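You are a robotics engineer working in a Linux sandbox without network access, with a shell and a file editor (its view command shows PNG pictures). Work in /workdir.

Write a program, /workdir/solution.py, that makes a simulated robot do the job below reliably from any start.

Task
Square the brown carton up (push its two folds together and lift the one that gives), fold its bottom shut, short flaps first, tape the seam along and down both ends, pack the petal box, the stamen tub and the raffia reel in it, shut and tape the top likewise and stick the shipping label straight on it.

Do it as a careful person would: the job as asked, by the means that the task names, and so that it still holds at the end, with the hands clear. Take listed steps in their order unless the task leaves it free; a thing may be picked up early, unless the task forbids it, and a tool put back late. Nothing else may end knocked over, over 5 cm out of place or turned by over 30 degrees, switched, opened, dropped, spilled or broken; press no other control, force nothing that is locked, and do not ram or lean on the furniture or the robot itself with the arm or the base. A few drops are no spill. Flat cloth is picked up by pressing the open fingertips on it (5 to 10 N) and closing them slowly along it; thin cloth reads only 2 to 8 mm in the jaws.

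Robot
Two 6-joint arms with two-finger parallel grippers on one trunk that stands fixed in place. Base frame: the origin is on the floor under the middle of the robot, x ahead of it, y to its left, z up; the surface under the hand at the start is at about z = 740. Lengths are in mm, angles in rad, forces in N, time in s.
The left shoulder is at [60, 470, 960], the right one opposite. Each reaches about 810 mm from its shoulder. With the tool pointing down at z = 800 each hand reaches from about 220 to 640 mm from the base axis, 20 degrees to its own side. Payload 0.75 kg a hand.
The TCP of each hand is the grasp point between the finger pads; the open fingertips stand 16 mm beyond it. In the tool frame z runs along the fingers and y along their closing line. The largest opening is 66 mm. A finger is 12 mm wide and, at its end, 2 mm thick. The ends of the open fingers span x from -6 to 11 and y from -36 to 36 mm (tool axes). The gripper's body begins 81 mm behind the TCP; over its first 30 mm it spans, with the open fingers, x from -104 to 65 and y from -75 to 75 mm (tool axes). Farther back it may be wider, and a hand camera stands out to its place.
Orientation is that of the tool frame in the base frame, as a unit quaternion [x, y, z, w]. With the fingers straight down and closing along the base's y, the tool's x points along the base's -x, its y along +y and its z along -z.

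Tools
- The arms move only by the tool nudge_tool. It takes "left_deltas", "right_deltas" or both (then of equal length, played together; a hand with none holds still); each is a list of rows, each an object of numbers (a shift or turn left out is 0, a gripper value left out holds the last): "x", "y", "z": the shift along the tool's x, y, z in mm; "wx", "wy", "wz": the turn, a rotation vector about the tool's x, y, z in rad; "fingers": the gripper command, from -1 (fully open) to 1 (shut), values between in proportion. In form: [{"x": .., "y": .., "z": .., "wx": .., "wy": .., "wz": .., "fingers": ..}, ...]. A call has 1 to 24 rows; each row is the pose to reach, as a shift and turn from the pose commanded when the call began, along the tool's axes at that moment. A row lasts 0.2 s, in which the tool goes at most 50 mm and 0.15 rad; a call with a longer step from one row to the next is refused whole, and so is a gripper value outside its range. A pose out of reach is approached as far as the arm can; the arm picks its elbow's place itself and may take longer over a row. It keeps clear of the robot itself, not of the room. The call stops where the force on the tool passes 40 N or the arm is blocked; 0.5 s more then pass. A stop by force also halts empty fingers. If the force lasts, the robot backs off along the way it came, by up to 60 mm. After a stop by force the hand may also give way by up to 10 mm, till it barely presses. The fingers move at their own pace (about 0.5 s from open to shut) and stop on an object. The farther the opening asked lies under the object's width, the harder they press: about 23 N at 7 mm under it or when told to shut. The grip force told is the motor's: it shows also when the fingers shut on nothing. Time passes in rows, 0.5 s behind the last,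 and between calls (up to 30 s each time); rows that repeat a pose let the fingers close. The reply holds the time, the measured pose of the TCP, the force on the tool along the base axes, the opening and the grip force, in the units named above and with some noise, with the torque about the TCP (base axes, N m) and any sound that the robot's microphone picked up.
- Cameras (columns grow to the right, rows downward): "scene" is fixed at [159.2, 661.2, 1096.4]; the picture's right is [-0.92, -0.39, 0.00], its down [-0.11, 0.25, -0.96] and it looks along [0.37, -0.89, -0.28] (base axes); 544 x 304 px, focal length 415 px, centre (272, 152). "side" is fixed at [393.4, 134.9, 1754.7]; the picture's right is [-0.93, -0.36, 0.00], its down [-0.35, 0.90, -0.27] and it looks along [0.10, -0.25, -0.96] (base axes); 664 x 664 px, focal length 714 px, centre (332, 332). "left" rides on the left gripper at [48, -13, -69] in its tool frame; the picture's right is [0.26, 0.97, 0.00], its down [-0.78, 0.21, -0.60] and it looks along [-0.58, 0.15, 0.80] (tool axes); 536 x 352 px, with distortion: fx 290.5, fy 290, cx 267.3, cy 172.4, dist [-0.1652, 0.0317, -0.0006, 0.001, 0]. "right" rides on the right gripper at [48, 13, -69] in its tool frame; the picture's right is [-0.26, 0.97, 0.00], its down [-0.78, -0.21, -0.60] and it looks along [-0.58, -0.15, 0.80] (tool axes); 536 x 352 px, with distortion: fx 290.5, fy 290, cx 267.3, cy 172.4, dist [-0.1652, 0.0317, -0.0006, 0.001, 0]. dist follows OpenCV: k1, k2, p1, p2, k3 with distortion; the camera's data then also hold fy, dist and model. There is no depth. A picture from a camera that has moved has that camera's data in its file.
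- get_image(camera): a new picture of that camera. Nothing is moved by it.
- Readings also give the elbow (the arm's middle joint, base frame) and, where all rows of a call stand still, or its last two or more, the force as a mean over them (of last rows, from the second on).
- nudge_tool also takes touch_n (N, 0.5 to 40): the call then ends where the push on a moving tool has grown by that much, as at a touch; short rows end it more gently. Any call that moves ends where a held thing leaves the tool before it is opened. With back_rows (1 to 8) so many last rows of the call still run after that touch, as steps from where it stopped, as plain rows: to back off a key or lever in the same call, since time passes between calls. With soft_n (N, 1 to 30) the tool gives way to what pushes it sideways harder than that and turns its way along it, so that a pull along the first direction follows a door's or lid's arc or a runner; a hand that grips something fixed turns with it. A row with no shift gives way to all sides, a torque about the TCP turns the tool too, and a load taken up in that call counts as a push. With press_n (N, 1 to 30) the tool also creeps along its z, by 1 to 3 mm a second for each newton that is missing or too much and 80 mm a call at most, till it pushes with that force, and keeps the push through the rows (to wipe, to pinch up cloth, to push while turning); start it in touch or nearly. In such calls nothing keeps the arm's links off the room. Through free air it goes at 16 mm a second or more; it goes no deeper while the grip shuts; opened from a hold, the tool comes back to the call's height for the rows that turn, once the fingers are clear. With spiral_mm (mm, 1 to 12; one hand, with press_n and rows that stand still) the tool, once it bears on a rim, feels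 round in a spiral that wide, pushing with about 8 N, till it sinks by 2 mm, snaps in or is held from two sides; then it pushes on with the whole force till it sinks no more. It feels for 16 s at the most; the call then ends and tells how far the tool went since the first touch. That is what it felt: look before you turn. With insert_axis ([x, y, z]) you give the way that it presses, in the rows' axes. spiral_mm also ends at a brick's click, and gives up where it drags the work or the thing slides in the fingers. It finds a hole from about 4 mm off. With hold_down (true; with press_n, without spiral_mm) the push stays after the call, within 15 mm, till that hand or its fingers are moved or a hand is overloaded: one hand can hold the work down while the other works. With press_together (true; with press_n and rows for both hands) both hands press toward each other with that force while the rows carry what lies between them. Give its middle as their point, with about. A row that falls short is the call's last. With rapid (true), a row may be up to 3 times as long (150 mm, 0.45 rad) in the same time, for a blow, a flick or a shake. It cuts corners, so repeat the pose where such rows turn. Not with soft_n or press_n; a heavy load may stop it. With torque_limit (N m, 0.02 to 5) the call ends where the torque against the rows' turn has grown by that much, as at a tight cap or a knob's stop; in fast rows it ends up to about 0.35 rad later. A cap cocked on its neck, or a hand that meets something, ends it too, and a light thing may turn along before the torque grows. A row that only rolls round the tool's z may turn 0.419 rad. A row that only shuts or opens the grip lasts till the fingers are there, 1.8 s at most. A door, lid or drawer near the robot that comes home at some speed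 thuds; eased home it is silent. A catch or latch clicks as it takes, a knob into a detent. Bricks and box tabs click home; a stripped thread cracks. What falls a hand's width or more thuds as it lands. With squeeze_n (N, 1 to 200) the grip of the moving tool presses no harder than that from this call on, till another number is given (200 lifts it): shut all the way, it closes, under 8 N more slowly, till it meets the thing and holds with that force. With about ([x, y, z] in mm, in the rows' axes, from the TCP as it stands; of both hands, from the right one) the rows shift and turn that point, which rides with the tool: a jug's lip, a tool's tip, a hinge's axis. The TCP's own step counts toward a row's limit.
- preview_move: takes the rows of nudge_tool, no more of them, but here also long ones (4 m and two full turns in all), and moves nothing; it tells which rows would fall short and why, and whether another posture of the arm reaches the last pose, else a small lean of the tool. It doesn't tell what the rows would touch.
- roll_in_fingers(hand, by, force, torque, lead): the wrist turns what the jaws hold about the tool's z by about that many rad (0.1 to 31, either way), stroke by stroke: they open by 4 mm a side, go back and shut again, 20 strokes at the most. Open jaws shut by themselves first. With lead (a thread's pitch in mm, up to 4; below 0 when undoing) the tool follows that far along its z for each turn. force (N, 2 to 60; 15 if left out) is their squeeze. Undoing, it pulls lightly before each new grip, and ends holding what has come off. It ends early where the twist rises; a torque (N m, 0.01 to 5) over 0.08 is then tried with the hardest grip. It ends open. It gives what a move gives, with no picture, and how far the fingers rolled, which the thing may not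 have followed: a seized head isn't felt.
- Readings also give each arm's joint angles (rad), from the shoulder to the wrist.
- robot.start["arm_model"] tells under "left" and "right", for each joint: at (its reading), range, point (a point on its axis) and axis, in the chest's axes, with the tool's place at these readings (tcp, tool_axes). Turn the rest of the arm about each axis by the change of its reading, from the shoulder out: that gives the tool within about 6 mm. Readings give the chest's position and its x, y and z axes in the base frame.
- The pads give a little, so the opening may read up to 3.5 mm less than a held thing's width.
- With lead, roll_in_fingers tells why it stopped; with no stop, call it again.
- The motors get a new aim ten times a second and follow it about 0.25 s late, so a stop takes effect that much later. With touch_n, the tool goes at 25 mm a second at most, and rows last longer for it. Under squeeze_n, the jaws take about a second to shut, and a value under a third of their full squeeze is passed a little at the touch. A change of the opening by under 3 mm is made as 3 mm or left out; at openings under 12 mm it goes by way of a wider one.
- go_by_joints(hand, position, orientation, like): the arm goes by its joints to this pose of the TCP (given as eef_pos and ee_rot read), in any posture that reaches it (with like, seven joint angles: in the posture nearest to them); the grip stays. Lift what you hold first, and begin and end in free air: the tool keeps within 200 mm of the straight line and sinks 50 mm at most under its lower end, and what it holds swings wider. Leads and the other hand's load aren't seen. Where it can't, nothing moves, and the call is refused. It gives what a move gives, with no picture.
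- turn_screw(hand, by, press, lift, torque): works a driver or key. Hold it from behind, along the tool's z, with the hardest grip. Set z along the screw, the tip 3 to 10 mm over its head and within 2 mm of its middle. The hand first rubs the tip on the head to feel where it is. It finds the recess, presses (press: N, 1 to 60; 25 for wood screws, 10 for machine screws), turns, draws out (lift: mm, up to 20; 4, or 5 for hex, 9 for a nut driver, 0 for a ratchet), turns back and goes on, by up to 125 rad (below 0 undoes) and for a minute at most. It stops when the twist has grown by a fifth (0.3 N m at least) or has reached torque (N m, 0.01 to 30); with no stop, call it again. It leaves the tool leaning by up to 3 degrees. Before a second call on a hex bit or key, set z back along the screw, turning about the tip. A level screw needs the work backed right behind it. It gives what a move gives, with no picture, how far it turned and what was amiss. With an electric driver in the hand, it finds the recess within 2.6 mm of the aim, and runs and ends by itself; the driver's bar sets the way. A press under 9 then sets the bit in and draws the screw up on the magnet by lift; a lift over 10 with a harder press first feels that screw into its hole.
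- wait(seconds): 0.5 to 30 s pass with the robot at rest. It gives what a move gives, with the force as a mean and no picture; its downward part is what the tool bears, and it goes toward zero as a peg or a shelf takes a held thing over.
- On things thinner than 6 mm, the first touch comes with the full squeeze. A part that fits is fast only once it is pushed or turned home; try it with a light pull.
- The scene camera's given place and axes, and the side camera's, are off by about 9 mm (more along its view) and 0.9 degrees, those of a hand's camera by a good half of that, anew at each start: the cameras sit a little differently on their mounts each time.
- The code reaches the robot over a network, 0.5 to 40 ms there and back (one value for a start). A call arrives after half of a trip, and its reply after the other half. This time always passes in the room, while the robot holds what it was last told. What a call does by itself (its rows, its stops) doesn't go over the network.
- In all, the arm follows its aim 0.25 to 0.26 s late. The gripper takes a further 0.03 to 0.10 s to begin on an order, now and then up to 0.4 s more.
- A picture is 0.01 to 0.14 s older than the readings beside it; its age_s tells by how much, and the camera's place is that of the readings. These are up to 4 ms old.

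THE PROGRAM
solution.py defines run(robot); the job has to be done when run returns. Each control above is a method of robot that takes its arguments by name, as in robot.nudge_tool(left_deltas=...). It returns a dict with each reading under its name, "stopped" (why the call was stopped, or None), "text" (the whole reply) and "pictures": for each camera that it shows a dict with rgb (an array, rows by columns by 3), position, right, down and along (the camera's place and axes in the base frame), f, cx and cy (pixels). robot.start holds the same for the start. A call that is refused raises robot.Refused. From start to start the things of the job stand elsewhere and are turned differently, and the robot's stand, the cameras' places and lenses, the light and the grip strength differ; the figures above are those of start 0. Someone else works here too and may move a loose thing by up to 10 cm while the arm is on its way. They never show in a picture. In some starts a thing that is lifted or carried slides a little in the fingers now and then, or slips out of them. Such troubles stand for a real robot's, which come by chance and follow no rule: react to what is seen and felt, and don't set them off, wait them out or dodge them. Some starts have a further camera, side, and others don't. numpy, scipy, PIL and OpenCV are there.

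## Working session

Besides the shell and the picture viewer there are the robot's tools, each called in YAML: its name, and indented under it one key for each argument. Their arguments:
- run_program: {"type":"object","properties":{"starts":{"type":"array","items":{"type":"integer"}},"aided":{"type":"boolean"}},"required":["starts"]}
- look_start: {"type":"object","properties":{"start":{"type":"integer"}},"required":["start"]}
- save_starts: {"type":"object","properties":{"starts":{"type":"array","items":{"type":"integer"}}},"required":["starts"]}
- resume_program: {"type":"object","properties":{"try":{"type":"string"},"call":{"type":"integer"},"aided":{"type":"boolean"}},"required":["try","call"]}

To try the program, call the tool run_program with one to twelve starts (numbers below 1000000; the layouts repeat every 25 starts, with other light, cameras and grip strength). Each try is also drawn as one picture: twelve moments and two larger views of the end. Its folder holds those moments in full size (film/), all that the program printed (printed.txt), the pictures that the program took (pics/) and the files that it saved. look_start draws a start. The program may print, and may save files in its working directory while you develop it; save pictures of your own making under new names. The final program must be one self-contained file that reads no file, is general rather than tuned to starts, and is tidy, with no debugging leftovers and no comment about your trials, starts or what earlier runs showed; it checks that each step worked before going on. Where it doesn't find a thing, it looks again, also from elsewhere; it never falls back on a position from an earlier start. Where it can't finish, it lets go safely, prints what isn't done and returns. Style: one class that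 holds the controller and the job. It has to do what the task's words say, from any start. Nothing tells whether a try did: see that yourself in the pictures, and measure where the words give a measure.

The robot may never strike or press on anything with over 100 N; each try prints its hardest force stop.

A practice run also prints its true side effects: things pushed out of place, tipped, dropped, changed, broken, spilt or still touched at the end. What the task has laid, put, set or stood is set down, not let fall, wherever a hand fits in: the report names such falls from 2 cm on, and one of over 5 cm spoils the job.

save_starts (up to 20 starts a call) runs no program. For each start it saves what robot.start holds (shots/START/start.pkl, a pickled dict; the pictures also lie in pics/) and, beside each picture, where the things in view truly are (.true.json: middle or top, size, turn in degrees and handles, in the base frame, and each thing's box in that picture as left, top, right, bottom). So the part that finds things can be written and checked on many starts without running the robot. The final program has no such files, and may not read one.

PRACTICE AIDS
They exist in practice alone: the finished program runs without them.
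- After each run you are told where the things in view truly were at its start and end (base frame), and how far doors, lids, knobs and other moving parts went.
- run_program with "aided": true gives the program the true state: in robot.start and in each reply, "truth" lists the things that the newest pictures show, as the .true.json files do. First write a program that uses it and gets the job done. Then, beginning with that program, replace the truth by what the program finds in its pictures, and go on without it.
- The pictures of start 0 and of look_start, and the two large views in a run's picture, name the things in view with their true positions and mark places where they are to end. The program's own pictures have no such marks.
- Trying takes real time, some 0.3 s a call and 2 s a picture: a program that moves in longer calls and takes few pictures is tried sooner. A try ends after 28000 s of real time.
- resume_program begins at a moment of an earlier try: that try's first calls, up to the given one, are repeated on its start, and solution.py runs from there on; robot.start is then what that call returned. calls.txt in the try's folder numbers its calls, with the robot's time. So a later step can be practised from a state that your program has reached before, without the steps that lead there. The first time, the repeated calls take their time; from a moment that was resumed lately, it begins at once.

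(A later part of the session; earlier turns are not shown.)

```bash
cd /workdir; cat dev/job/b_core.py; cat dev/wrap.py
```

```text
# ---------------------------------------------------------------- the controller and the job

# Joint offsets, shoulder shift, camera shift and camera turn: how far each may be off.
ERROR_SPREAD = np.r_[vec(25, 10, 10, 60, 50, 50) * 1e-3, [10.0] * 3, [5.0] * 3, [0.009] * 3]
# Camera places and spins that show those errors best.
SURVEY = {'right': [(420, -210, 1060, 10), (210, -160, 1060, 20), (230, -210, 1100, -80), (500, -500, 1050, -110),
                    (270, -420, 1040, -100), (260, -480, 1020, 90), (350, -30, 1050, -170), (530, -160, 1060, 180)],
          'left': [(220, -20, 1030, -30), (350, -70, 1060, 170), (500, 180, 1030, -110), (220, 60, 1020, 20),
                   (210, 60, 1090, 50), (470, 30, 1050, 60), (540, 140, 1080, 150), (250, 190, 1270, 120)]}
PARK = {'left': vec(300, 330, 1110), 'right': vec(300, -540, 1110)}
USUAL = vec(0, 0, 1, 0, 1, 0)
SEAM, TURNED = -20.0, 65.0
LONG_FLAP, SHORT_FLAP = {'right': 4, 'left': 6}, {1: 5, -1: 7}
# In the frame of the lying tape gun: from the table under its roll, x toward the roller.
GUN_GRIP, ROLLER, ROLLER_RADIUS, GUN_WEIGHT = vec(-92, -27.3, 27), vec(98, -61, 31), 11.5, 4.5
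GUN = np.array([drum(0, 0, 53, 7, 54), block((-198, -37, 16), (-62, -17.5, 46)),
                block((-1, -59, 7), (1, 59, 54)) @ rz(29).T + (65, -17, 0)])
GUN_IN_HAND = frame([-cos(55), 0, -sin(55)], [-sin(55), 0, cos(55)])
BOX_VIEWS = {'left': [vec(-150, 190, 360), vec(10, 320, 270)], 'right': [vec(-140, -130, 370), vec(30, -300, 280)]}


class CartonPacker:
    """Holds the arms' controller, the vision and the steps of the job."""

    def __init__(self, robot):
        self.robot = robot
        self.reading = dict(robot.start)
        self.error = {hand: np.zeros(15) for hand in HANDS}
        self.slack = {hand: np.zeros(6) for hand in HANDS}
        self.push = {hand: np.zeros(3) for hand in HANDS}
        self.grip = {hand: OPEN for hand in HANDS}
        self.table_tone = {hand: vec(-0.07, 0.0) for hand in HANDS}
        self.joints, self.aim, self.command, self.pinch = {}, {}, {}, {}
        self.anchor(*HANDS)

    # ------------------------------------------------------------ moving

    def call(self, name, **arguments):
        reply = getattr(self.robot, name)(**arguments)
        self.reading.update(reply)
        return reply

    def read_joints(self, hand):
        return np.delete(np.asarray(self.reading[hand + '_joint angles'], float), 2)

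    def place_of(self, hand, q):
        p, R = forward(hand, q)
        return p + self.error[hand][6:9], R

    def pose(self, hand):
        """Where the tool truly is."""
        return self.place_of(hand, self.read_joints(hand) + self.error[hand][:6])

    def force(self, hand):
        return np.asarray(self.reading[hand + '_wrist_force'], float)

    def opening(self, hand):
        return self.reading[hand + '_gripper_width']

    def heard(self, sound):
        return any(line.startswith('heard') and sound in line for line in self.reading['text'].splitlines())

    def solve(self, hand, p, R, near=None, margin=0.01):
        """The true joint angles for a pose; None if it is out of reach."""
        q = inverse(hand, p - self.error[hand][6:9], R, self.joints[hand] if near is None else near)
        if q is not None:
            read = q - self.error[hand][:6]
            if (read > LOWEST + margin).all() and (read < HIGHEST - margin).all():
                return q
        return None

    def ease(self, hand, poses, near):
        """How far (rad) a way through poses keeps from the joints' limits, a straight wrist and the robot's own body."""
        least, q = np.inf, near
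        for (p0, R0, *_), (p1, R1, *_) in zip(poses, poses[1:] or poses):
            for share in np.linspace(0, 1, 6):
                p, R = p0 + share * (p1 - p0), R0 @ rotmat(share * rotvec(R0.T @ R1))
                before, q = q, self.solve(hand, p, R, q)
                if q is None or (least < np.inf and np.abs(q - before).max() > 1.5):
                    return -1.0
                wrist = p - HAND_LENGTH * R[:, 2]
                least = min(least, (q - LOWEST).min(), (HIGHEST - q).min(), abs(q[4]), q[2] - 0.35,
                            max(wrist[0] - 50, abs(wrist[1]) - 100) / 150)
        return least

    def easiest(self, hand, ways, enough=0.4):
        """The first of several ways that the arm follows with ease, else the best, and the posture to begin it in."""
        best = (0.0, None, None)
        for way in ways:
            for near in (USUAL, USUAL * vec(1, 1, 1, 1, -1, 1) + vec(0, 0, 0, 1, 0, -1), USUAL * vec(1, 1, 1, 1, -1, 1) - vec(0, 0, 0, 1, 0, -1)):
                ease = min(self.ease(hand, way, near), enough)
                if ease > best[0]:
                    best = ease, way, self.solve(hand, *way[0][:2], near)
                if ease == enough:
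                    return best[1:]
        if best[1] is None:
            raise RuntimeError(f'a place is out of the {hand} arm\'s reach')
        return best[1:]

    def order(self, hand, q, slack):
        """The joint command under which the arm comes to rest at the true angles q."""
        asked = q - self.error[hand][:6] + FRICTION_BAND * slack - droop(hand, q, self.push[hand])
        return np.clip(asked, LOWEST + 0.003, HIGHEST - 0.003)

    def anchor(self, *hands):
        """Takes the measured pose of a hand in free air as its aim, which clears any drift."""
        for hand in hands:
            self.joints[hand] = self.read_joints(hand) + self.error[hand][:6]
            self.aim[hand] = self.pose(hand)
            self.command[hand] = forward(hand, self.order(hand, self.joints[hand], self.slack[hand]))

    def travel(self, hand, p, R, near=USUAL):
        """Goes through free air by the joints."""
        q = self.solve(hand, p, R, near)
        if q is None:
            raise RuntimeError(f'a place is out of the {hand} arm\'s reach')
        slack = np.clip((q - self.joints[hand]) / 0.004, -1, 1)
        asked = self.order(hand, q, slack)
        place, axes = forward(hand, asked)
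        self.call('go_by_joints', hand=hand, position=place.tolist(), like=np.insert(asked, 2, 0).tolist(),
                  orientation=Rotation.from_matrix(axes).as_quat().tolist())
        self.joints[hand], self.aim[hand], self.command[hand], self.slack[hand] = q, (p, R), (place, axes), slack

    def stations(self, hand, state, goal, count):
        """The states of one arm, row by row, on its way to a waypoint: joint angles, or (place, axes, grip)."""
        (p0, R0), q0 = state['aim'], state['joints']
        for k in range(1, count + 1):
            if isinstance(goal, np.ndarray):
                q, grip = q0 + (goal - q0) * k / count, state['grip']
                aim = self.place_of(hand, q)
            else:
                p, R, grip = goal
                aim = p0 + (p - p0) * k / count, R0 @ rotmat(rotvec(R0.T @ R) * k / count)
                q = self.solve(hand, *aim, state['joints'])
                if q is None:
                    raise RuntimeError(f'a place is out of the {hand} arm\'s reach')
            slack = np.clip(state['slack'] + (q - state['joints']) / 0.004, -1, 1)
            state = dict(aim=aim, joints=q, slack=slack, grip=grip, command=forward(hand, self.order(hand, q, slack)))
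            yield state

    def rows(self, ways, step, turn):
        """Cuts the hands' waypoints, which they pass together, into rows that the robot accepts."""
        rows = [{hand: {key: getattr(self, key)[hand] for key in ('aim', 'joints', 'slack', 'grip', 'command')} for hand in ways}]
        for index in range(max(map(len, ways.values()))):
            goals, count = {}, 1.0
            for hand, way in ways.items():
                state, goal = rows[-1][hand], way[index] if index < len(way) else ()
                if isinstance(goal, np.ndarray):
                    count = max(count, np.abs(goal - state['joints']).max() / 0.08 * 35 / step)
                else:
                    kept = (*state['aim'], state['grip'])
                    goal = [old if new is None else new for new, old in zip((*goal, None, None, None), kept)]
                    count = max(count, np.linalg.norm(goal[0] - kept[0]) / step,
                                np.degrees(np.linalg.norm(rotvec(kept[1].T @ goal[1]))) / turn)
                goals[hand] = goal
            count = int(np.ceil(count - 1e-9))
            for states in zip(*[self.stations(hand, rows[-1][hand], goals[hand], count) for hand in ways]):
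                last, jumps = rows[-1], {}
                for hand, state in zip(ways, states):
                    (p0, R0), (p1, R1) = last[hand]['command'], state['command']
                    jumps[hand] = p0, R0, p1 - p0, rotvec(R0.T @ R1)
                parts = 1 + int(max(max(np.linalg.norm(d) / 49, np.linalg.norm(w) / 0.148) for _, _, d, w in jumps.values()))
                rows += [{hand: {**state, 'command': (p + d * k / parts, R @ rotmat(w * k / parts))}
                          for (hand, (p, R, d, w)), state in zip(jumps.items(), states)} for k in range(1, parts + 1)]
        return rows[1:]

    def move(self, left=None, right=None, step=35.0, turn=7.0, **options):
        """Moves one or both hands through waypoints; tells whether they got through without a stop."""
        ways = {hand: way if isinstance(way, list) else [way] for hand, way in zip(HANDS, (left, right)) if way is not None}
        rows = self.rows(ways, step, turn)
        for first in range(0, len(rows), 24):
            part, deltas = rows[first:first + 24], {}
            for hand in ways:
                p0, R0 = self.command[hand]
                deltas[hand + '_deltas'] = [
                    dict(zip(('x', 'y', 'z', 'wx', 'wy', 'wz', 'fingers'), map(float, (
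                        *(row[hand]['command'][0] - p0) @ R0, *rotvec(R0.T @ row[hand]['command'][1]), row[hand]['grip']))))
                    for row in part]
            reply = self.call('nudge_tool', **deltas, **options)
            for hand in ways:
                for key, value in part[-1][hand].items():
                    getattr(self, key)[hand] = value
            if reply['stopped'] or 'out of reach' in reply['text']:
                for hand in ways:
                    self.slack[hand] = np.zeros(6)
                self.anchor(*ways)
                return False
        return True

    def set_grip(self, hand, grip):
        if grip != self.grip[hand]:
            self.move(**{hand: [(None, None, grip)] * 3})

    def settle(self, within, **goals):
        """Moves through free air and makes up for what the soft joints fall short by."""
        self.move(**goals, step=10)
        for _ in range(4):
            self.anchor(*goals)
            if all(np.linalg.norm(self.aim[hand][0] - goal[0]) < within for hand, goal in goals.items()):
                return
            self.move(**goals, step=10)

    def back_off(self, hand, distance, grip=None, rise=0.0):
        """Lets go and draws the hand back along its fingers, then up."""
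        self.push[hand] = np.zeros(3)
        p, R = self.aim[hand]
        p = p - distance * R[:, 2]
        self.move(**{hand: [(None, None, grip)] * (0 if grip is None else 3) + [(p, R), (p + rise * UP, R)]}, step=20)
        self.anchor(hand)

    # ------------------------------------------------------------ seeing

    def view(self, hand):
        """A picture of a hand's camera, freed of distortion, as brightness and two colour ratios."""
        picture = self.call('get_image', camera=hand)['pictures'][hand]
        lens = np.array([[picture['f'], 0, picture['cx']], [0, picture['fy'], picture['cy']], [0, 0, 1]])
        ideal = np.array([[FOCAL, 0, CENTRE[0]], [0, FOCAL, CENTRE[1]], [0, 0, 1]])
        grid = cv2.initUndistortRectifyMap(lens, np.asarray(picture['dist']), None, ideal, CANVAS, cv2.CV_32FC1)
        rgb = cv2.remap(cv2.GaussianBlur(picture['rgb'].astype(np.float32), (0, 0), 0.7), *grid, cv2.INTER_LINEAR)
        free = np.ones(CANVAS[::-1], np.float32)
        for wedge in FINGERS:
            cv2.fillPoly(free, [np.array(wedge, np.int32)], 0)
        free = free[:, ::int(-MIRROR[hand])] * (cv2.remap(np.ones(picture['rgb'].shape[:2], np.float32), *grid, cv2.INTER_LINEAR) > 0.99)
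        light, logs = rgb.mean(2), np.log(rgb + 4)
        q = self.read_joints(hand)
        p, R = forward(hand, q)
        axes = np.column_stack([picture['right'], picture['down'], picture['along']])
        return dict(hand=hand, joints=q, mount=((picture['position'] - p) @ R, R.T @ axes), light=light,
                    tone=logs[..., ::2] - logs[..., 1:2], free=free, clear=free * (light > 30))

    def camera(self, view, error=None):
        """The true place and axes of the camera that took a view."""
        error = self.error[view['hand']] if error is None else error
        p, R = forward(view['hand'], view['joints'] + error[:6])
        return p + error[6:9] + R @ (view['mount'][0] + error[9:12]), R @ view['mount'][1] @ rotmat(error[12:15])

    def aim_camera(self, hand, place, target, spin):
        """The tool pose that has the camera at a place with the target in the gap between the fingers."""
        R = frame(target - place, [-sin(spin), cos(spin), 0]) @ rx(-10) @ CAMERA_AXES[hand].T
        return place - R @ CAMERA_PLACE[hand], R

    def look_from(self, hand, place, target):
        """Takes a view from a place, with the hand spun as little as its reach allows."""
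        for spin in sorted(range(-90, 91, 15), key=abs):
            pose = self.aim_camera(hand, place, target, heading(place - SHOULDER[hand]) + spin)
            if self.solve(hand, *pose, USUAL, 0.1) is not None:
                break
        self.set_grip(hand, OPEN)
        self.travel(hand, *pose)
        self.call('wait', seconds=0.5)
        return self.view(hand)

    def learn_table_tone(self, views):
        """Takes the table's colour as the reference for a camera, which cancels its colour cast."""
        hand, tones = views[0]['hand'], []
        pixels = np.mgrid[:CANVAS[0]:4, :CANVAS[1]:4].T
        for view in views:
            x, y, _ = np.moveaxis(unproject(self.camera(view), pixels, TABLE), -1, 0)
            tone, light = view['tone'][::4, ::4], view['light'][::4, ::4]
            tones.append(tone[(view['free'][::4, ::4] > 0) & (light > 45) & (light < 140) & (x > 380) & (x < 680)
                              & (y > -650) & (y < 400) & (np.abs(tone - (-0.07, 0)).max(2) < 0.18)])
        self.table_tone[hand] = np.median(np.concatenate(tones), 0)

    def shows(self, view, colour):
        """Per pixel, from 0 to 1, how much it has the colour of a thing."""
        red, blue = np.moveaxis(view['tone'] - self.table_tone[view['hand']], -1, 0)
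        if colour == 'card':
            share = np.minimum((red - blue) / 0.66, -blue / 0.3)
        elif colour == 'gun':
            share = red - blue - 0.35
        return np.clip(share, 0, 1).astype(np.float32)

    def fit(self, views, colour, scene, guess, spread, reaches):
        """Fits the outline of a model to the views; `scene(x)` gives its solids and the cameras.

        Returns the parameters, their uncertainty, and how many outline points lie on an edge and how many don't.
        """
        guess, spread, size = np.asarray(guess, float), np.asarray(spread, float), len(guess)
        maps, x = [self.shows(view, colour) for view in views], np.zeros(size)
        for reach in reaches:
            solids, cameras = scene(guess + x * spread)
            sights, misses, in_view = [], [], 0
            for view, camera, inside in zip(views, cameras, maps):
                marks = outline(camera, solids)
                if len(marks):
                    pixels = locate(camera, solids, marks)
                    offsets = find_edges(inside, view['clear'], pixels, marks[:, 3:], reach)
                    in_view += np.sum(sample(view['clear'], (pixels + 4 * marks[:, 3:])[:, None]) > 0.99)
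                    marks = marks[np.isfinite(offsets)]
                    misses += list(offsets[np.isfinite(offsets)])
                sights.append(marks)

            def across(at):
                solids, cameras = scene(guess + at * spread)
                return np.concatenate([(locate(camera, solids, marks) * marks[:, 3:]).sum(1) for camera, marks in zip(cameras, sights)])

            here, misses, change = across(x), np.array(misses), np.zeros(size)
            slope = np.column_stack([(across(x + 0.01 * e) - here) / 0.01 for e in np.eye(size)])
            for scale in (0.6, 0.4, 0.3, 0.2, 0.2):
                weight = 0.5 / (1 + ((misses - slope @ change) / max(scale * reach, 0.8)) ** 2) ** 2 / max(reach / 6, 1)
                normal = slope.T * weight @ slope + np.eye(size)
                change = np.linalg.solve(normal, slope.T * weight @ misses - x)
            x = x + change
        hits = int(np.sum(np.abs(misses - slope @ change) < 2.5))
        return guess + x * spread, np.sqrt(np.diag(np.linalg.inv(normal))) * spread, hits, max(in_view - hits, 0)

    def measure(self, views, colour, model, guess, spread):
        """Slides and turns a model till it covers the colour best, then fits its outline; None if it doesn't match."""
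        cameras = [self.camera(view) for view in views]
        evidence = [((2 * self.shows(view, colour) - 1) * view['clear'])[::4, ::4] for view in views]

        def cover(x):
            solids = model(x)
            return sum(seen[silhouette(camera, solids)].sum() for seen, camera in zip(evidence, cameras))

        x, strides = np.asarray(guess, float), np.diag(spread)[:3]
        for scale in (1.5, 0.7, 0.3):
            for _ in range(8):
                x, before = max([x, *(x + scale * strides), *(x - scale * strides)], key=cover), x
                if x is before:
                    break
        x, doubt, hits, misses = self.fit(views, colour, lambda at: (model(at), cameras), x, spread, (25, 18, 12, 8, 5, 4))
        log('  seen', colour, x, doubt, hits, misses)
        return x if hits > 0.6 * misses and hits > 15 else None

    def plan_view(self, views, colour, height, cell=5.0):
        """The views laid onto a level plane: a grid of places, and the colour's share there (nan where unseen)."""
        grid = np.stack([*np.meshgrid(np.arange(150, 800, cell), np.arange(-750, 600, cell), indexing='ij')], -1)
        points = np.concatenate([grid, np.full_like(grid[..., :1], height)], -1)
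        total, count = 0, 0
        for view in views:
            pixels = project(self.camera(view), points)
            seen = sample(view['clear'], pixels) > 0.99
            total, count = total + seen * sample(self.shows(view, colour), pixels), count + seen
        return grid, np.where(count > 0, total / np.maximum(count, 1), np.nan)

    def spot_flat_carton(self, views):
        """The rough place and turn of the flat carton: the card-coloured oblong with table all round it."""
        grid, share = self.plan_view(views, 'card', TABLE + 10)
        evidence, best = np.nan_to_num(2 * share - 1).astype(np.float32), (-np.inf,)
        local = (np.mgrid[:121, :121].transpose(1, 2, 0) - 60) * 5.0
        for yaw in range(-45, 46, 5):
            beyond = (np.abs(local @ rz(yaw)[:2, :2]) - (HINGE[0] + FLAP, (LENGTH + WIDTH) / 2)).max(2)
            score = cv2.filter2D(evidence, -1, ((beyond < 0) - 1.0 * (beyond > 0) * (beyond < 35)).astype(np.float32),
                                 borderType=cv2.BORDER_CONSTANT)
            score[grid[..., 0] < 330] = -np.inf
            if score.max() > best[0]:
                best = score.max(), grid.reshape(-1, 2)[score.argmax()], yaw
        return np.r_[best[1] + rz(best[2])[:2, 1] * WIDTH / 2, best[2]]

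    def calibrate(self):
        """Finds the flat carton and, from many views of it, each arm's joint offsets and camera mount."""
        self.travel('left', PARK['left'], DOWN)
        views = []
        for place in (vec(250, -150, 1200), vec(250, -350, 1200)):
            self.travel('right', *self.aim_camera('right', place, vec(480, place[1], TABLE), 0))
            views.append(self.view('right'))
        self.learn_table_tone(views)
        rough = self.spot_flat_carton(views)
        middle, _ = lying_pose(*rough, 2)
        for hand, stations in SURVEY.items():
            for *place, spin in stations:
                pose = self.aim_camera(hand, vec(*place), middle, spin)
                if self.solve(hand, *pose, USUAL, 0.05) is not None:
                    self.travel(hand, *pose)
                    self.call('wait', seconds=0.5)
                    views.append(self.view(hand))
            self.travel(hand, PARK[hand], DOWN)
            self.learn_table_tone([view for view in views if view['hand'] == hand])
        return self.learn_errors(views, rough)

    def learn_errors(self, views, rough):
        def scene(x):
            errors = dict(zip(HANDS, (x[:15], x[15:30])))
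            return lying_solids((*x[30:], 2)), [self.camera(view, errors[view['hand']]) for view in views]

        x, doubt, hits, misses = self.fit(views, 'card', scene, np.r_[np.zeros(30), rough], np.r_[ERROR_SPREAD, ERROR_SPREAD, 50, 50, 10],
                                          (50, 50, 35, 25, 16, 10, 6, 4, 3, 3))
        self.error = dict(zip(HANDS, (x[:15], x[15:30])))
        self.anchor(*HANDS)
        self.lying = np.r_[x[30:], 2.0]
        return x, doubt, hits, misses


# ======================================================== dev wrapper (not in the final program)
import pickle, builtins, traceback, os, time
np.set_printoptions(precision=1, suppress=True, linewidth=170)
def log(*a):
    with open('out.txt','a') as f: builtins.print(*a,file=f)
def I(v): return ','.join(str(int(round(x))) for x in np.ravel(v))
class Dev(CartonPacker):
    verbose=False
    def __init__(s,robot):
        s.n=0; s.truth={}; s.note(robot.start); CartonPacker.__init__(s,robot)
    def note(s,r):
        for t in r.get('truth',[]): s.truth[t['name']]=t; t['n']=s.n
    def save(s):
        d={k:v for k,v in s.__dict__.items() if k not in('robot','reading')}; d['reading']={k:v for k,v in s.reading.items() if k!='pictures'}
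        pickle.dump(d,open(f'state{s.n}.pkl','wb'))
    def call(s,name,**kw):
        r=CartonPacker.call(s,name,**kw); s.n+=1; s.note(r)
        extra=[l for l in r['text'].split('\n') if l and not l.startswith(('left_','right_','chest','time_s','stops so far','taken')) and 'allow a turn' not in l]
        if extra: log('  TEXT',s.n,[l[:150] for l in extra])
        return r
    def show(s,hands=HANDS,more=''):
        o=f'[{s.n}]'
        for h in hands:
            p,R=s.pose(h); o+=f" {h[0]} p={I(p)} e={I(p-s.aim[h][0])} F={I(s.force(h))}"+(f" w={s.opening(h):.1f}" if s.reading[h+'_gripper_force']>1 and s.opening(h)>0.5 else '')
        log(o,more)
    def move(s,left=None,right=None,**kw):
        ok=CartonPacker.move(s,left,right,**kw); s.save()
        if s.verbose or not ok: s.show([h for h,w in zip(HANDS,(left,right)) if w is not None])
        return ok
    def travel(s,*a,**k):
        CartonPacker.travel(s,*a,**k); s.save()
    def view(s,hand):
        v=CartonPacker.view(s,hand); v['n']=s.n; s.save()
        pickle.dump(dict(reading=s.reading,error=s.error,tone=s.table_tone,truth=s.truth),open(f'view{s.n}.pkl','wb'))
        return v
    def look(s,cam,name=None):
        pic=s.call('get_image',camera=cam)['pictures'][cam]; s.save()
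        if name: cv2.imwrite(f'{name}.png',pic['rgb'][:,:,::-1])
    def angles(s):
        T={k[13:]:t for k,t in s.truth.items() if k.startswith('brown carton') and t.get('n',0)>=s.n-2}
        g=lambda n:(f"{T[n]['now']:.0f}" if n in T else '?')
        w=[T[k]['now'] if k!='back wall' else 180-T[k]['now'] for k in('left wall','right wall','back wall') if k in T]
        t=T.get('')
        return ' '.join(['w',I(w[:1]),'B',*[g(k+' bottom flap') for k in ('front','back','left','right')],'T',*[g(k+' top flap') for k in ('front','back','left','right')],f"({I(t['centre'])} {t['yaw']:.0f} {t['tilt']})" if t else ''])
def resume(robot,run,n):
    import glob
    d=Dev.__new__(Dev); d.__dict__.update(pickle.load(open(glob.glob(f'/workdir/runs/{run}*/state{n}.pkl')[0],'rb'))); d.robot=robot
    return d
def run(robot):
    try: main(robot)
    except Exception as e: log('TRACE',repr(e),*[f'\n   {f.name}: {f.line[:110]}' for f in traceback.extract_tb(e.__traceback__)[1:] if f.name not in('move','rows','stations','call','travel')][-4:])
def _probe(s,name=None,cam='side'):
    s.look(cam if cam in s.cams else 'scene',name or f'p{s.n}'); s.show(HANDS,s.angles())
Dev.probe=_probe; Dev.cams=('scene','side')
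def true_gun(s):
    t=s.truth['red tape gun']; return vec(*(vec(*t['centre'][:2])+rz(t['yaw'])[:2,:2]@(44,14.7)-s.offset),t['yaw'])
def _gun(s):
    t=s.truth['red tape gun']; p,R=s.pose('right'); o=np.r_[s.offset,0]
    h=(vec(*t['handles'][0])-o-p)@R@GUN_IN_HAND; v=(vec(*t['centre'])-t['handles'][0])@R@GUN_IN_HAND
    tw=heading(v)-np.degrees(np.arctan2(18,94)); pv=np.degrees(np.arctan2(-v[2],v[0])); rol=h+ry(pv)@rz(tw)@vec(236,-31,0)
    w=(p+R@GUN_IN_HAND@rol-vec(*s.box[:2],s.rim))@rz(s.box[2])
    return f"t={s.reading['time_s']:.0f} gun h={I(h-vec(-46,-5.4,2))} tw={tw:.0f} pv={pv:.0f} roller={I(w)}"+('' if t.get('n',0)>=s.n-1 else ' STALE')
def _gprobe(s,cam='side'):
    s.look(cam,f'p{s.n}'); s.show(HANDS,_gun(s)+' '+s.angles().split('T')[1])
Dev.gprobe=_gprobe; Dev.offset=vec(-2.2,-2.8)
```

```bash
cd /workdir; cat dev/job/a_geom.py; cat dev/off.py dev/s.sh dev/b.sh dev/v.py dev/mock.py
```

```text
"""Squares a flat carton, shuts and tapes its bottom, packs it, shuts and tapes its top and labels it."""
import itertools

import cv2
import numpy as np
from scipy.optimize import least_squares
from scipy.spatial.transform import Rotation

HANDS, OTHER = ('left', 'right'), {'left': 'right', 'right': 'left'}
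OPEN, SHUT = -1.0, 1.0
TABLE = 740.0


# ---------------------------------------------------------------- geometry (mm, degrees)

def vec(*values):
    return np.array(values, float)


def unit(v):
    return np.asarray(v, float) / np.linalg.norm(v)


def sin(degrees):
    return np.sin(np.radians(degrees))


def cos(degrees):
    return np.cos(np.radians(degrees))


def wrap(degrees, period=360.0):
    return (degrees + period / 2) % period - period / 2


def heading(v):
    return np.degrees(np.arctan2(v[1], v[0]))


def rx(a):
    c, s = cos(a), sin(a)
    return np.array([[1, 0, 0], [0, c, -s], [0, s, c]])


def ry(a):
    c, s = cos(a), sin(a)
    return np.array([[c, 0, s], [0, 1, 0], [-s, 0, c]])


def rz(a):
    c, s = cos(a), sin(a)
    return np.array([[c, -s, 0], [s, c, 0], [0, 0, 1]])


def rotvec(R):
    return Rotation.from_matrix(R).as_rotvec()


def rotmat(w):
    return Rotation.from_rotvec(w).as_matrix()


def frame(z, x):
    """The frame with this z axis whose x axis is nearest to x."""
    z = unit(z)
    x = unit(np.asarray(x, float) - z * np.dot(x, z))
    return np.column_stack([x, np.cross(z, x), z])


UP = vec(0, 0, 1)
DOWN = frame(-UP, [-1, 0, 0])


def by_tip(place, R, side=0.0):
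    """The pose that has the fingers' end, `side` mm along their closing line, at a place."""
    return place - R @ vec(0, side, 16), R


def tool(azimuth, tilt, roll=0.0):
    """Fingers leaning from straight down toward an azimuth, camera underneath, then rolled."""
    return rz(azimuth) @ ry(-tilt) @ DOWN @ rz(roll)


def jaws(opening):
    """The gripper command for an opening."""
    return 1 - opening / 33


# ---------------------------------------------------------------- the arms (joint angles in rad)

SHOULDER = {'left': vec(60, 470, 960), 'right': vec(60, -470, 960)}
MIRROR = {'left': -1.0, 'right': 1.0}
UPPER_ARM, FOREARM, HAND_LENGTH = vec(59.55, 0, 300), 300.0, 199.7
LOWEST = vec(-3.054, -1.815, 0.035, -3.054, -1.8326, -3.054)
HIGHEST = vec(3.054, 1.2217, 3.1067, 3.054, 2.199, 3.054)
FRICTION_BAND = vec(4, 16, 8, 2, 3, 1.5) * 1e-3
STIFFNESS = vec(165, 320, 350, 90, 170, 15) * 1e3
SAG_PER_TORQUE = vec(0, 3.6, 1.9, 15, 13, 0) * 1e-6
FLANGE = ry(90)
CAMERA_PLACE = {'left': vec(48, -13, -69), 'right': vec(48, 13, -69)}
CAMERA_AXES = {'left': frame([-0.5767, 0.1545, 0.8022], [0.2588, 0.9659, 0]),
               'right': frame([-0.5767, -0.1545, 0.8022], [-0.2588, 0.9659, 0])}


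def chain(hand, q):
    """The TCP, the tool's axes, and a point and the direction of each joint's axis."""
    m, a = MIRROR[hand], np.degrees(q)
    waist = rz(m * a[0])
    upper = waist @ ry(a[1])
    fore = upper @ ry(a[2] - 90)
    rolled = fore @ rx(m * a[3])
    R = rolled @ ry(a[4]) @ rx(m * a[5]) @ FLANGE
    shoulder = SHOULDER[hand]
    elbow = shoulder + upper @ UPPER_ARM
    wrist = elbow + FOREARM * fore[:, 0]
    points = np.array([shoulder, shoulder, elbow, wrist, wrist, wrist])
    axes = np.array([m * UP, waist[:, 1], waist[:, 1], m * fore[:, 0], rolled[:, 1], m * R[:, 2]])
    return wrist + HAND_LENGTH * R[:, 2], R, points, axes


def forward(hand, q):
    return chain(hand, q)[:2]


def inverse(hand, p, R, near):
    """The joint angles for a pose in the wrist posture nearest to `near`; None if the arm is too short."""
    m, d = MIRROR[hand], p - HAND_LENGTH * R[:, 2] - SHOULDER[hand]
    reach, upper = np.linalg.norm(d), np.linalg.norm(UPPER_ARM)
    if not 50 < reach < upper + FOREARM:
        return None
    waist, rise = np.arctan2(d[1], d[0]), np.arctan2(d[2], np.hypot(d[0], d[1]))
    at_shoulder = np.arccos((upper ** 2 + reach ** 2 - FOREARM ** 2) / (2 * upper * reach))
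    at_wrist = np.arccos((FOREARM ** 2 + reach ** 2 - upper ** 2) / (2 * FOREARM * reach))
    shoulder = np.pi / 2 - rise - at_shoulder - np.arctan2(UPPER_ARM[0], UPPER_ARM[2])
    pitch = at_wrist - rise
    M = (rz(np.degrees(waist)) @ ry(np.degrees(pitch))).T @ R @ FLANGE.T
    postures = [vec(m * waist, shoulder, pitch + np.pi / 2 - shoulder, m * np.arctan2(s * M[1, 0], -s * M[2, 0]),
                    s * np.arccos(np.clip(M[0, 0], -1, 1)), m * np.arctan2(s * M[0, 1], s * M[0, 2])) for s in (1, -1)]
    return min(postures, key=lambda q: np.abs(q - near).sum())


def droop(hand, q, push):
    """How far the soft joints rest from their command under the arm's weight while the TCP exerts `push`."""
    p, R, points, axes = chain(hand, q)
    shoulder, elbow, wrist = points[1:4]
    weights = [(7.8, (shoulder + elbow) / 2, 2), (7.4, (elbow + wrist) / 2, 3), (7.8, wrist + 90 * R[:, 2], 6)]
    own = sum((np.cross(at - points, -weight * UP) * axes).sum(1) * (np.arange(6) < joints)
              for weight, at, joints in weights)
    return own * SAG_PER_TORQUE - (np.cross(p - points, push) * axes).sum(1) / STIFFNESS


# ---------------------------------------------------------------- the things, as lists of convex solids

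LENGTH, WIDTH, CARD = 240.0, 170.0, 3.7
FLAP, SLOT = 86.0, 3.3
HINGE = (50.7, 47.0)
SIDE, END = (WIDTH + CARD) / 2, (LENGTH + CARD) / 2
CUBE = np.array([[x, y, z] for x in (-.5, .5) for y in (-.5, .5) for z in (-.5, .5)])


def carton_plates(corner, flaps):
    """The carton's plates about its middle: long walls along x, the tube along z, `corner` degrees between the walls.

    `flaps` holds how far the flaps are folded in, at the +z end and then the -z end, for the sides -y, +x, +y, -x.
    """
    long, short = vec(LENGTH, 0, 0), WIDTH * vec(cos(corner), sin(corner), 0)
    plates = []
    for side, (edge, middle) in enumerate([(long, -short / 2), (short, long / 2), (-long, short / 2), (-short, -long / 2)]):
        along = unit(edge)
        out, hinge = vec(along[1], -along[0], 0), HINGE[side % 2]
        middle = middle + out * CARD / 2
        plates.append(middle + CUBE @ np.array([edge, CARD * out, 2 * hinge * UP]))
        for end, angle in ((1, flaps[side]), (-1, flaps[4 + side])):
            way, normal = end * cos(angle) * UP - sin(angle) * out, end * sin(angle) * UP + cos(angle) * out
            plates.append(middle + end * hinge * UP + FLAP / 2 * way
                          + CUBE @ np.array([edge - 2 * SLOT * along, CARD * normal, FLAP * way]))
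    return np.array(plates)


def lying_pose(x, y, yaw, corner):
    """The middle and axes of the tube lying on a long wall, given that wall's middle; +z is the carton's bottom."""
    axes = rz(yaw) @ np.array([[0, 0, -1], [-1, 0, 0], [0, 1, 0]])
    return vec(x, y, TABLE + CARD) + axes @ vec(cos(corner), sin(corner), 0) * WIDTH / 2, axes


def lying_solids(lying):
    middle, axes = lying_pose(*lying)
    return middle + carton_plates(lying[3], np.zeros(8)) @ axes.T


def drum(x, y, radius, low, high):
    return np.array([[x + radius * cos(a), y + radius * sin(a), z] for a in range(0, 360, 15) for z in (low, high)])


def block(low, high):
    """A box with as many vertices as a drum."""
    return np.tile(np.add(low, high) / 2 + CUBE * np.subtract(high, low), (6, 1))


def placed(solids, x, y, yaw):
    return vec(x, y, TABLE) + np.asarray(solids) @ rz(yaw).T


# ---------------------------------------------------------------- pictures

FOCAL, CANVAS, BLOOM = 290.0, (620, 400), 0.6
CENTRE = vec(*CANVAS) / 2
FINGERS = ([(0, 108), (222, 102), (228, 140), (100, 400), (0, 400)], [(388, 158), (425, 152), (620, 255), (620, 400), (420, 400)])


def project(camera, points):
    place, axes = camera
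    local = (points - place) @ axes
    return CENTRE + FOCAL * local[..., :2] / np.maximum(local[..., 2:], 15.0)


def unproject(camera, pixels, height):
    """Where the rays through these pixels meet a level plane."""
    place, axes = camera
    pixels = np.asarray(pixels, float)
    rays = np.concatenate([(pixels - CENTRE) / FOCAL, np.ones_like(pixels[..., :1])], -1) @ axes.T
    return place + rays * (height - place[2]) / np.minimum(rays[..., 2:], -1e-3)


def sample(image, pixels):
    grid = pixels.astype(np.float32).reshape(len(pixels), -1, 2)
    return cv2.remap(image, grid[..., 0], grid[..., 1], cv2.INTER_LINEAR).reshape(pixels.shape[:-1])


def silhouette(camera, solids, shrink=4):
    cover = np.zeros((CANVAS[1] // shrink, CANVAS[0] // shrink), np.uint8)
    for pixels in np.round(project(camera, solids) * 16 / shrink).astype(np.int32):
        cv2.fillConvexPoly(cover, cv2.convexHull(pixels), 1, shift=4)
    return cover > 0


def outline(camera, solids, spacing=7.0):
    """Points on the solids' joint outline: two vertex numbers, the share between them, and the outward normal."""
    corners = project(camera, solids).astype(np.float32)
    cover, marks = np.zeros(CANVAS[::-1], np.uint8), []
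    for k, pixels in enumerate(corners):
        hull = cv2.convexHull(pixels, returnPoints=False)[:, 0]
        cv2.fillConvexPoly(cover, np.round(pixels[hull] * 16).astype(np.int32), 1, shift=4)
        for i, j in zip(hull, np.roll(hull, -1)):
            step = pixels[j] - pixels[i]
            count = min(int(np.hypot(*step) / spacing + 0.6), 80)
            if count:
                normal = vec(step[1], -step[0]) / np.hypot(*step)
                marks += [(k * len(pixels) + i, k * len(pixels) + j, (n + 0.5) / count, *normal) for n in range(count)]
    marks = np.array(marks).reshape(-1, 5)
    if not len(marks):
        return marks
    beyond = locate(camera, solids, marks) + 2.0 * marks[:, 3:]
    return marks[sample(cover.astype(np.float32), beyond[:, None])[:, 0] < 0.5]


def locate(camera, solids, marks):
    vertices, share = solids.reshape(-1, 3), marks[:, 2:3]
    return project(camera, (1 - share) * vertices[marks[:, 0].astype(int)] + share * vertices[marks[:, 1].astype(int)])


def find_edges(inside, clear, pixels, normals, reach):
    """How far along each normal the nearest step out of `inside` lies; nan where there is none in clear view."""
    steps = np.arange(-reach - 4, reach + 5)
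    line = pixels[:, None] + steps[:, None] * normals[:, None]
    level, usable = sample(inside, line), sample(clear, line) > 0.99
    n = 2 * reach + 1
    before, after = level[:, 4:n + 4], level[:, 5:n + 5]
    found = ((before >= 0.5) & (after < 0.5) & (level[:, 2:n + 2] > 0.6) & (level[:, 7:n + 7] < 0.4)
             & usable[:, 2:n + 2] & usable[:, 5:n + 5] & usable[:, 8:n + 8])
    offsets = np.where(found, steps[4:n + 4] + (before - 0.5) / np.maximum(before - after, 1e-3) - BLOOM, np.inf)
    nearest = offsets[np.arange(len(pixels)), np.abs(offsets).argmin(1)]
    return np.where(np.isfinite(nearest), nearest, np.nan)
"""offline helpers: loads the job code and the views that a run saved"""
import glob,re,sys,os
exec(''.join(open(f).read() for f in sorted(glob.glob('/workdir/dev/job/[a-y]_*.py'))+['/workdir/dev/wrap.py']),globals())
log=print
class Replay:
    def __init__(s,r): s.start=r
    def get_image(s,camera): return s.start
def load(run,ns=None):
    run=glob.glob(f'/workdir/runs/{run}*')[0]
    ns=ns or sorted(int(re.findall(r'view(\d+)',f)[0]) for f in glob.glob(run+'/view*.pkl')); V=[]
    for n in ns:
        D=pickle.load(open(f'{run}/view{n}.pkl','rb')); d=CartonPacker(Replay(D['reading'])); h=list(D['reading']['pictures'])[0]
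        v=d.view(h); v['n']=n; v['truth']=D['truth']; V.append(v); d.error=D['error']; d.table_tone=D['tone']
    return d,V
def picture(v):
    g=np.exp(np.stack([v['tone'][...,1],0*v['light'],v['tone'][...,0]],-1)); g=g/g.mean(2,keepdims=True)*(v['light'][...,None]+4)-4
    return (255*np.clip(g/255,0,1)**0.8).astype(np.uint8)
def overlay(d,v,solids,colour=None,cam=None,zoom=1):
    im=cv2.resize(picture(v),None,fx=zoom,fy=zoom); cam=cam or d.camera(v); m=outline(cam,solids)
    if not len(m): return im
    px=locate(cam,solids,m); o=find_edges(d.shows(v,colour),v['clear'],px,m[:,3:],3) if colour else np.zeros(len(m))
    for p,k in zip(px,o): cv2.circle(im,tuple(np.round(((p+.5)*zoom-.5)*16).astype(int)),16,(0,255,0) if abs(k)<1.5 else (0,0,255),-1,shift=4)
    return im
sys.path.insert(0,'/workdir/tmp'); from mont import mont
#!/bin/bash
# short log of the last run
cd /workdir; r=$(ls -td runs/* | head -1); echo $r; sed 's/^\(\[[0-9]*\]\) l p=.*r p=\(.*gun\)/\1 r p=\2/; s/\(roller=[-0-9,]*\) .*(/\1 (/' $r/out.txt | cut -c1-220
#!/bin/bash
cd /workdir; cat dev/job/[a-y]_*.py dev/wrap.py "$@" > solution.py
#!/usr/bin/env python3
"""v.py [run] pattern cols scale : montage of saved pictures of the last run"""
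import sys,glob,os,re; sys.path.insert(0,'/workdir/tmp')
from mont import *
a=sys.argv[1:]
run=a.pop(0) if a[0].startswith('runs/') else sorted(glob.glob('/workdir/runs/*'),key=os.path.getmtime)[-1]
fs=[]
for pat in a[0].split(','):
    fs+=sorted(glob.glob(f'{run}/{pat}.png'),key=lambda f:[int(x) if x.isdigit() else x for x in re.split(r'(\d+)',f)])
g=float(a[3]) if len(a)>3 else 0.75
ims=[(255*(cv2.imread(f)/255.)**g).astype(np.uint8) for f in fs]
ims=[cv2.resize(i,None,fx=352/i.shape[0],fy=352/i.shape[0],interpolation=cv2.INTER_AREA) if i.shape[0]>400 and len(set(j.shape for j in ims))>1 else i for i in ims]
cv2.imwrite('/workdir/tmp/a.png',mont(ims,int(a[1]),float(a[2]),[os.path.basename(f)[:-4] for f in fs]))
print(run,len(fs))

if os.path.exists(run+'/out.txt') and not os.environ.get('Q'): print(open(run+'/out.txt').read())
"""kinematic dry run of solution.py: mock.py run call"""
import sys,os,pickle,glob,runpy,traceback,numpy as np
G=runpy.run_path('/workdir/solution.py'); globals().update({k:G[k] for k in('forward','inverse','droop','HANDS','rotmat','Rotation','vec')})
class Mock:
    class Refused(Exception): pass
    def __init__(s,st):
        s.r=dict(st['reading']); s.start=s.r; s.cmd=dict(st['command'])
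        s.q={h:np.delete(np.array(s.r[h+'_joint angles']),2) for h in HANDS}
    def reply(s):
        r=dict(s.r); r.update(stopped=None,text='',pictures={})
        for h in HANDS:
            q=inverse(h,*s.cmd[h],s.q[h])
            if q is not None: s.q[h]=q+droop(h,q,np.zeros(3))
            r[h+'_joint angles']=np.insert(s.q[h],2,0).tolist()
        return r
    def nudge_tool(s,**kw):
        for h in HANDS:
            p,R=s.cmd[h]
            for o in kw.get(h+'_deltas') or []:
                s.cmd[h]=(p+R@vec(*[o.get(k,0) for k in 'xyz']),R@rotmat([o.get(k,0) for k in('wx','wy','wz')]))
                q=inverse(h,*s.cmd[h],s.q[h]); s.q[h]=s.q[h] if q is None else q
        return s.reply()
    def go_by_joints(s,hand,position,orientation,like=None):
        s.cmd[hand]=(vec(*position),Rotation.from_quat(orientation).as_matrix()); s.q[hand]=np.delete(vec(*like),2); return s.reply()
    def wait(s,seconds): return s.reply()
    def get_image(s,camera):
        p=dict(pickle.load(open('/workdir/shots/9/start.pkl','rb'))['pictures'][camera]); return dict(text='',stopped=None,pictures={camera:p})
st=pickle.load(open(glob.glob(f'/workdir/runs/{sys.argv[1]}*/state{sys.argv[2]}.pkl')[0],'rb'))
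G['Dev'].fit=lambda s,v,c,sc,g,sp,r:(np.asarray(g,float),np.zeros(len(g)),999,0)
G['Dev'].measure=lambda s,v,c,m,g,sp,*a,**k:np.asarray(g,float)
os.makedirs('/tmp/mock',exist_ok=True); os.chdir('/tmp/mock'); open('out.txt','w').close()
G['run'](Mock(st)); o=open('out.txt').read()
print(o if os.environ.get('V') else o[o.index('TRACE'):] if 'TRACE' in o else 'mock ok')
```

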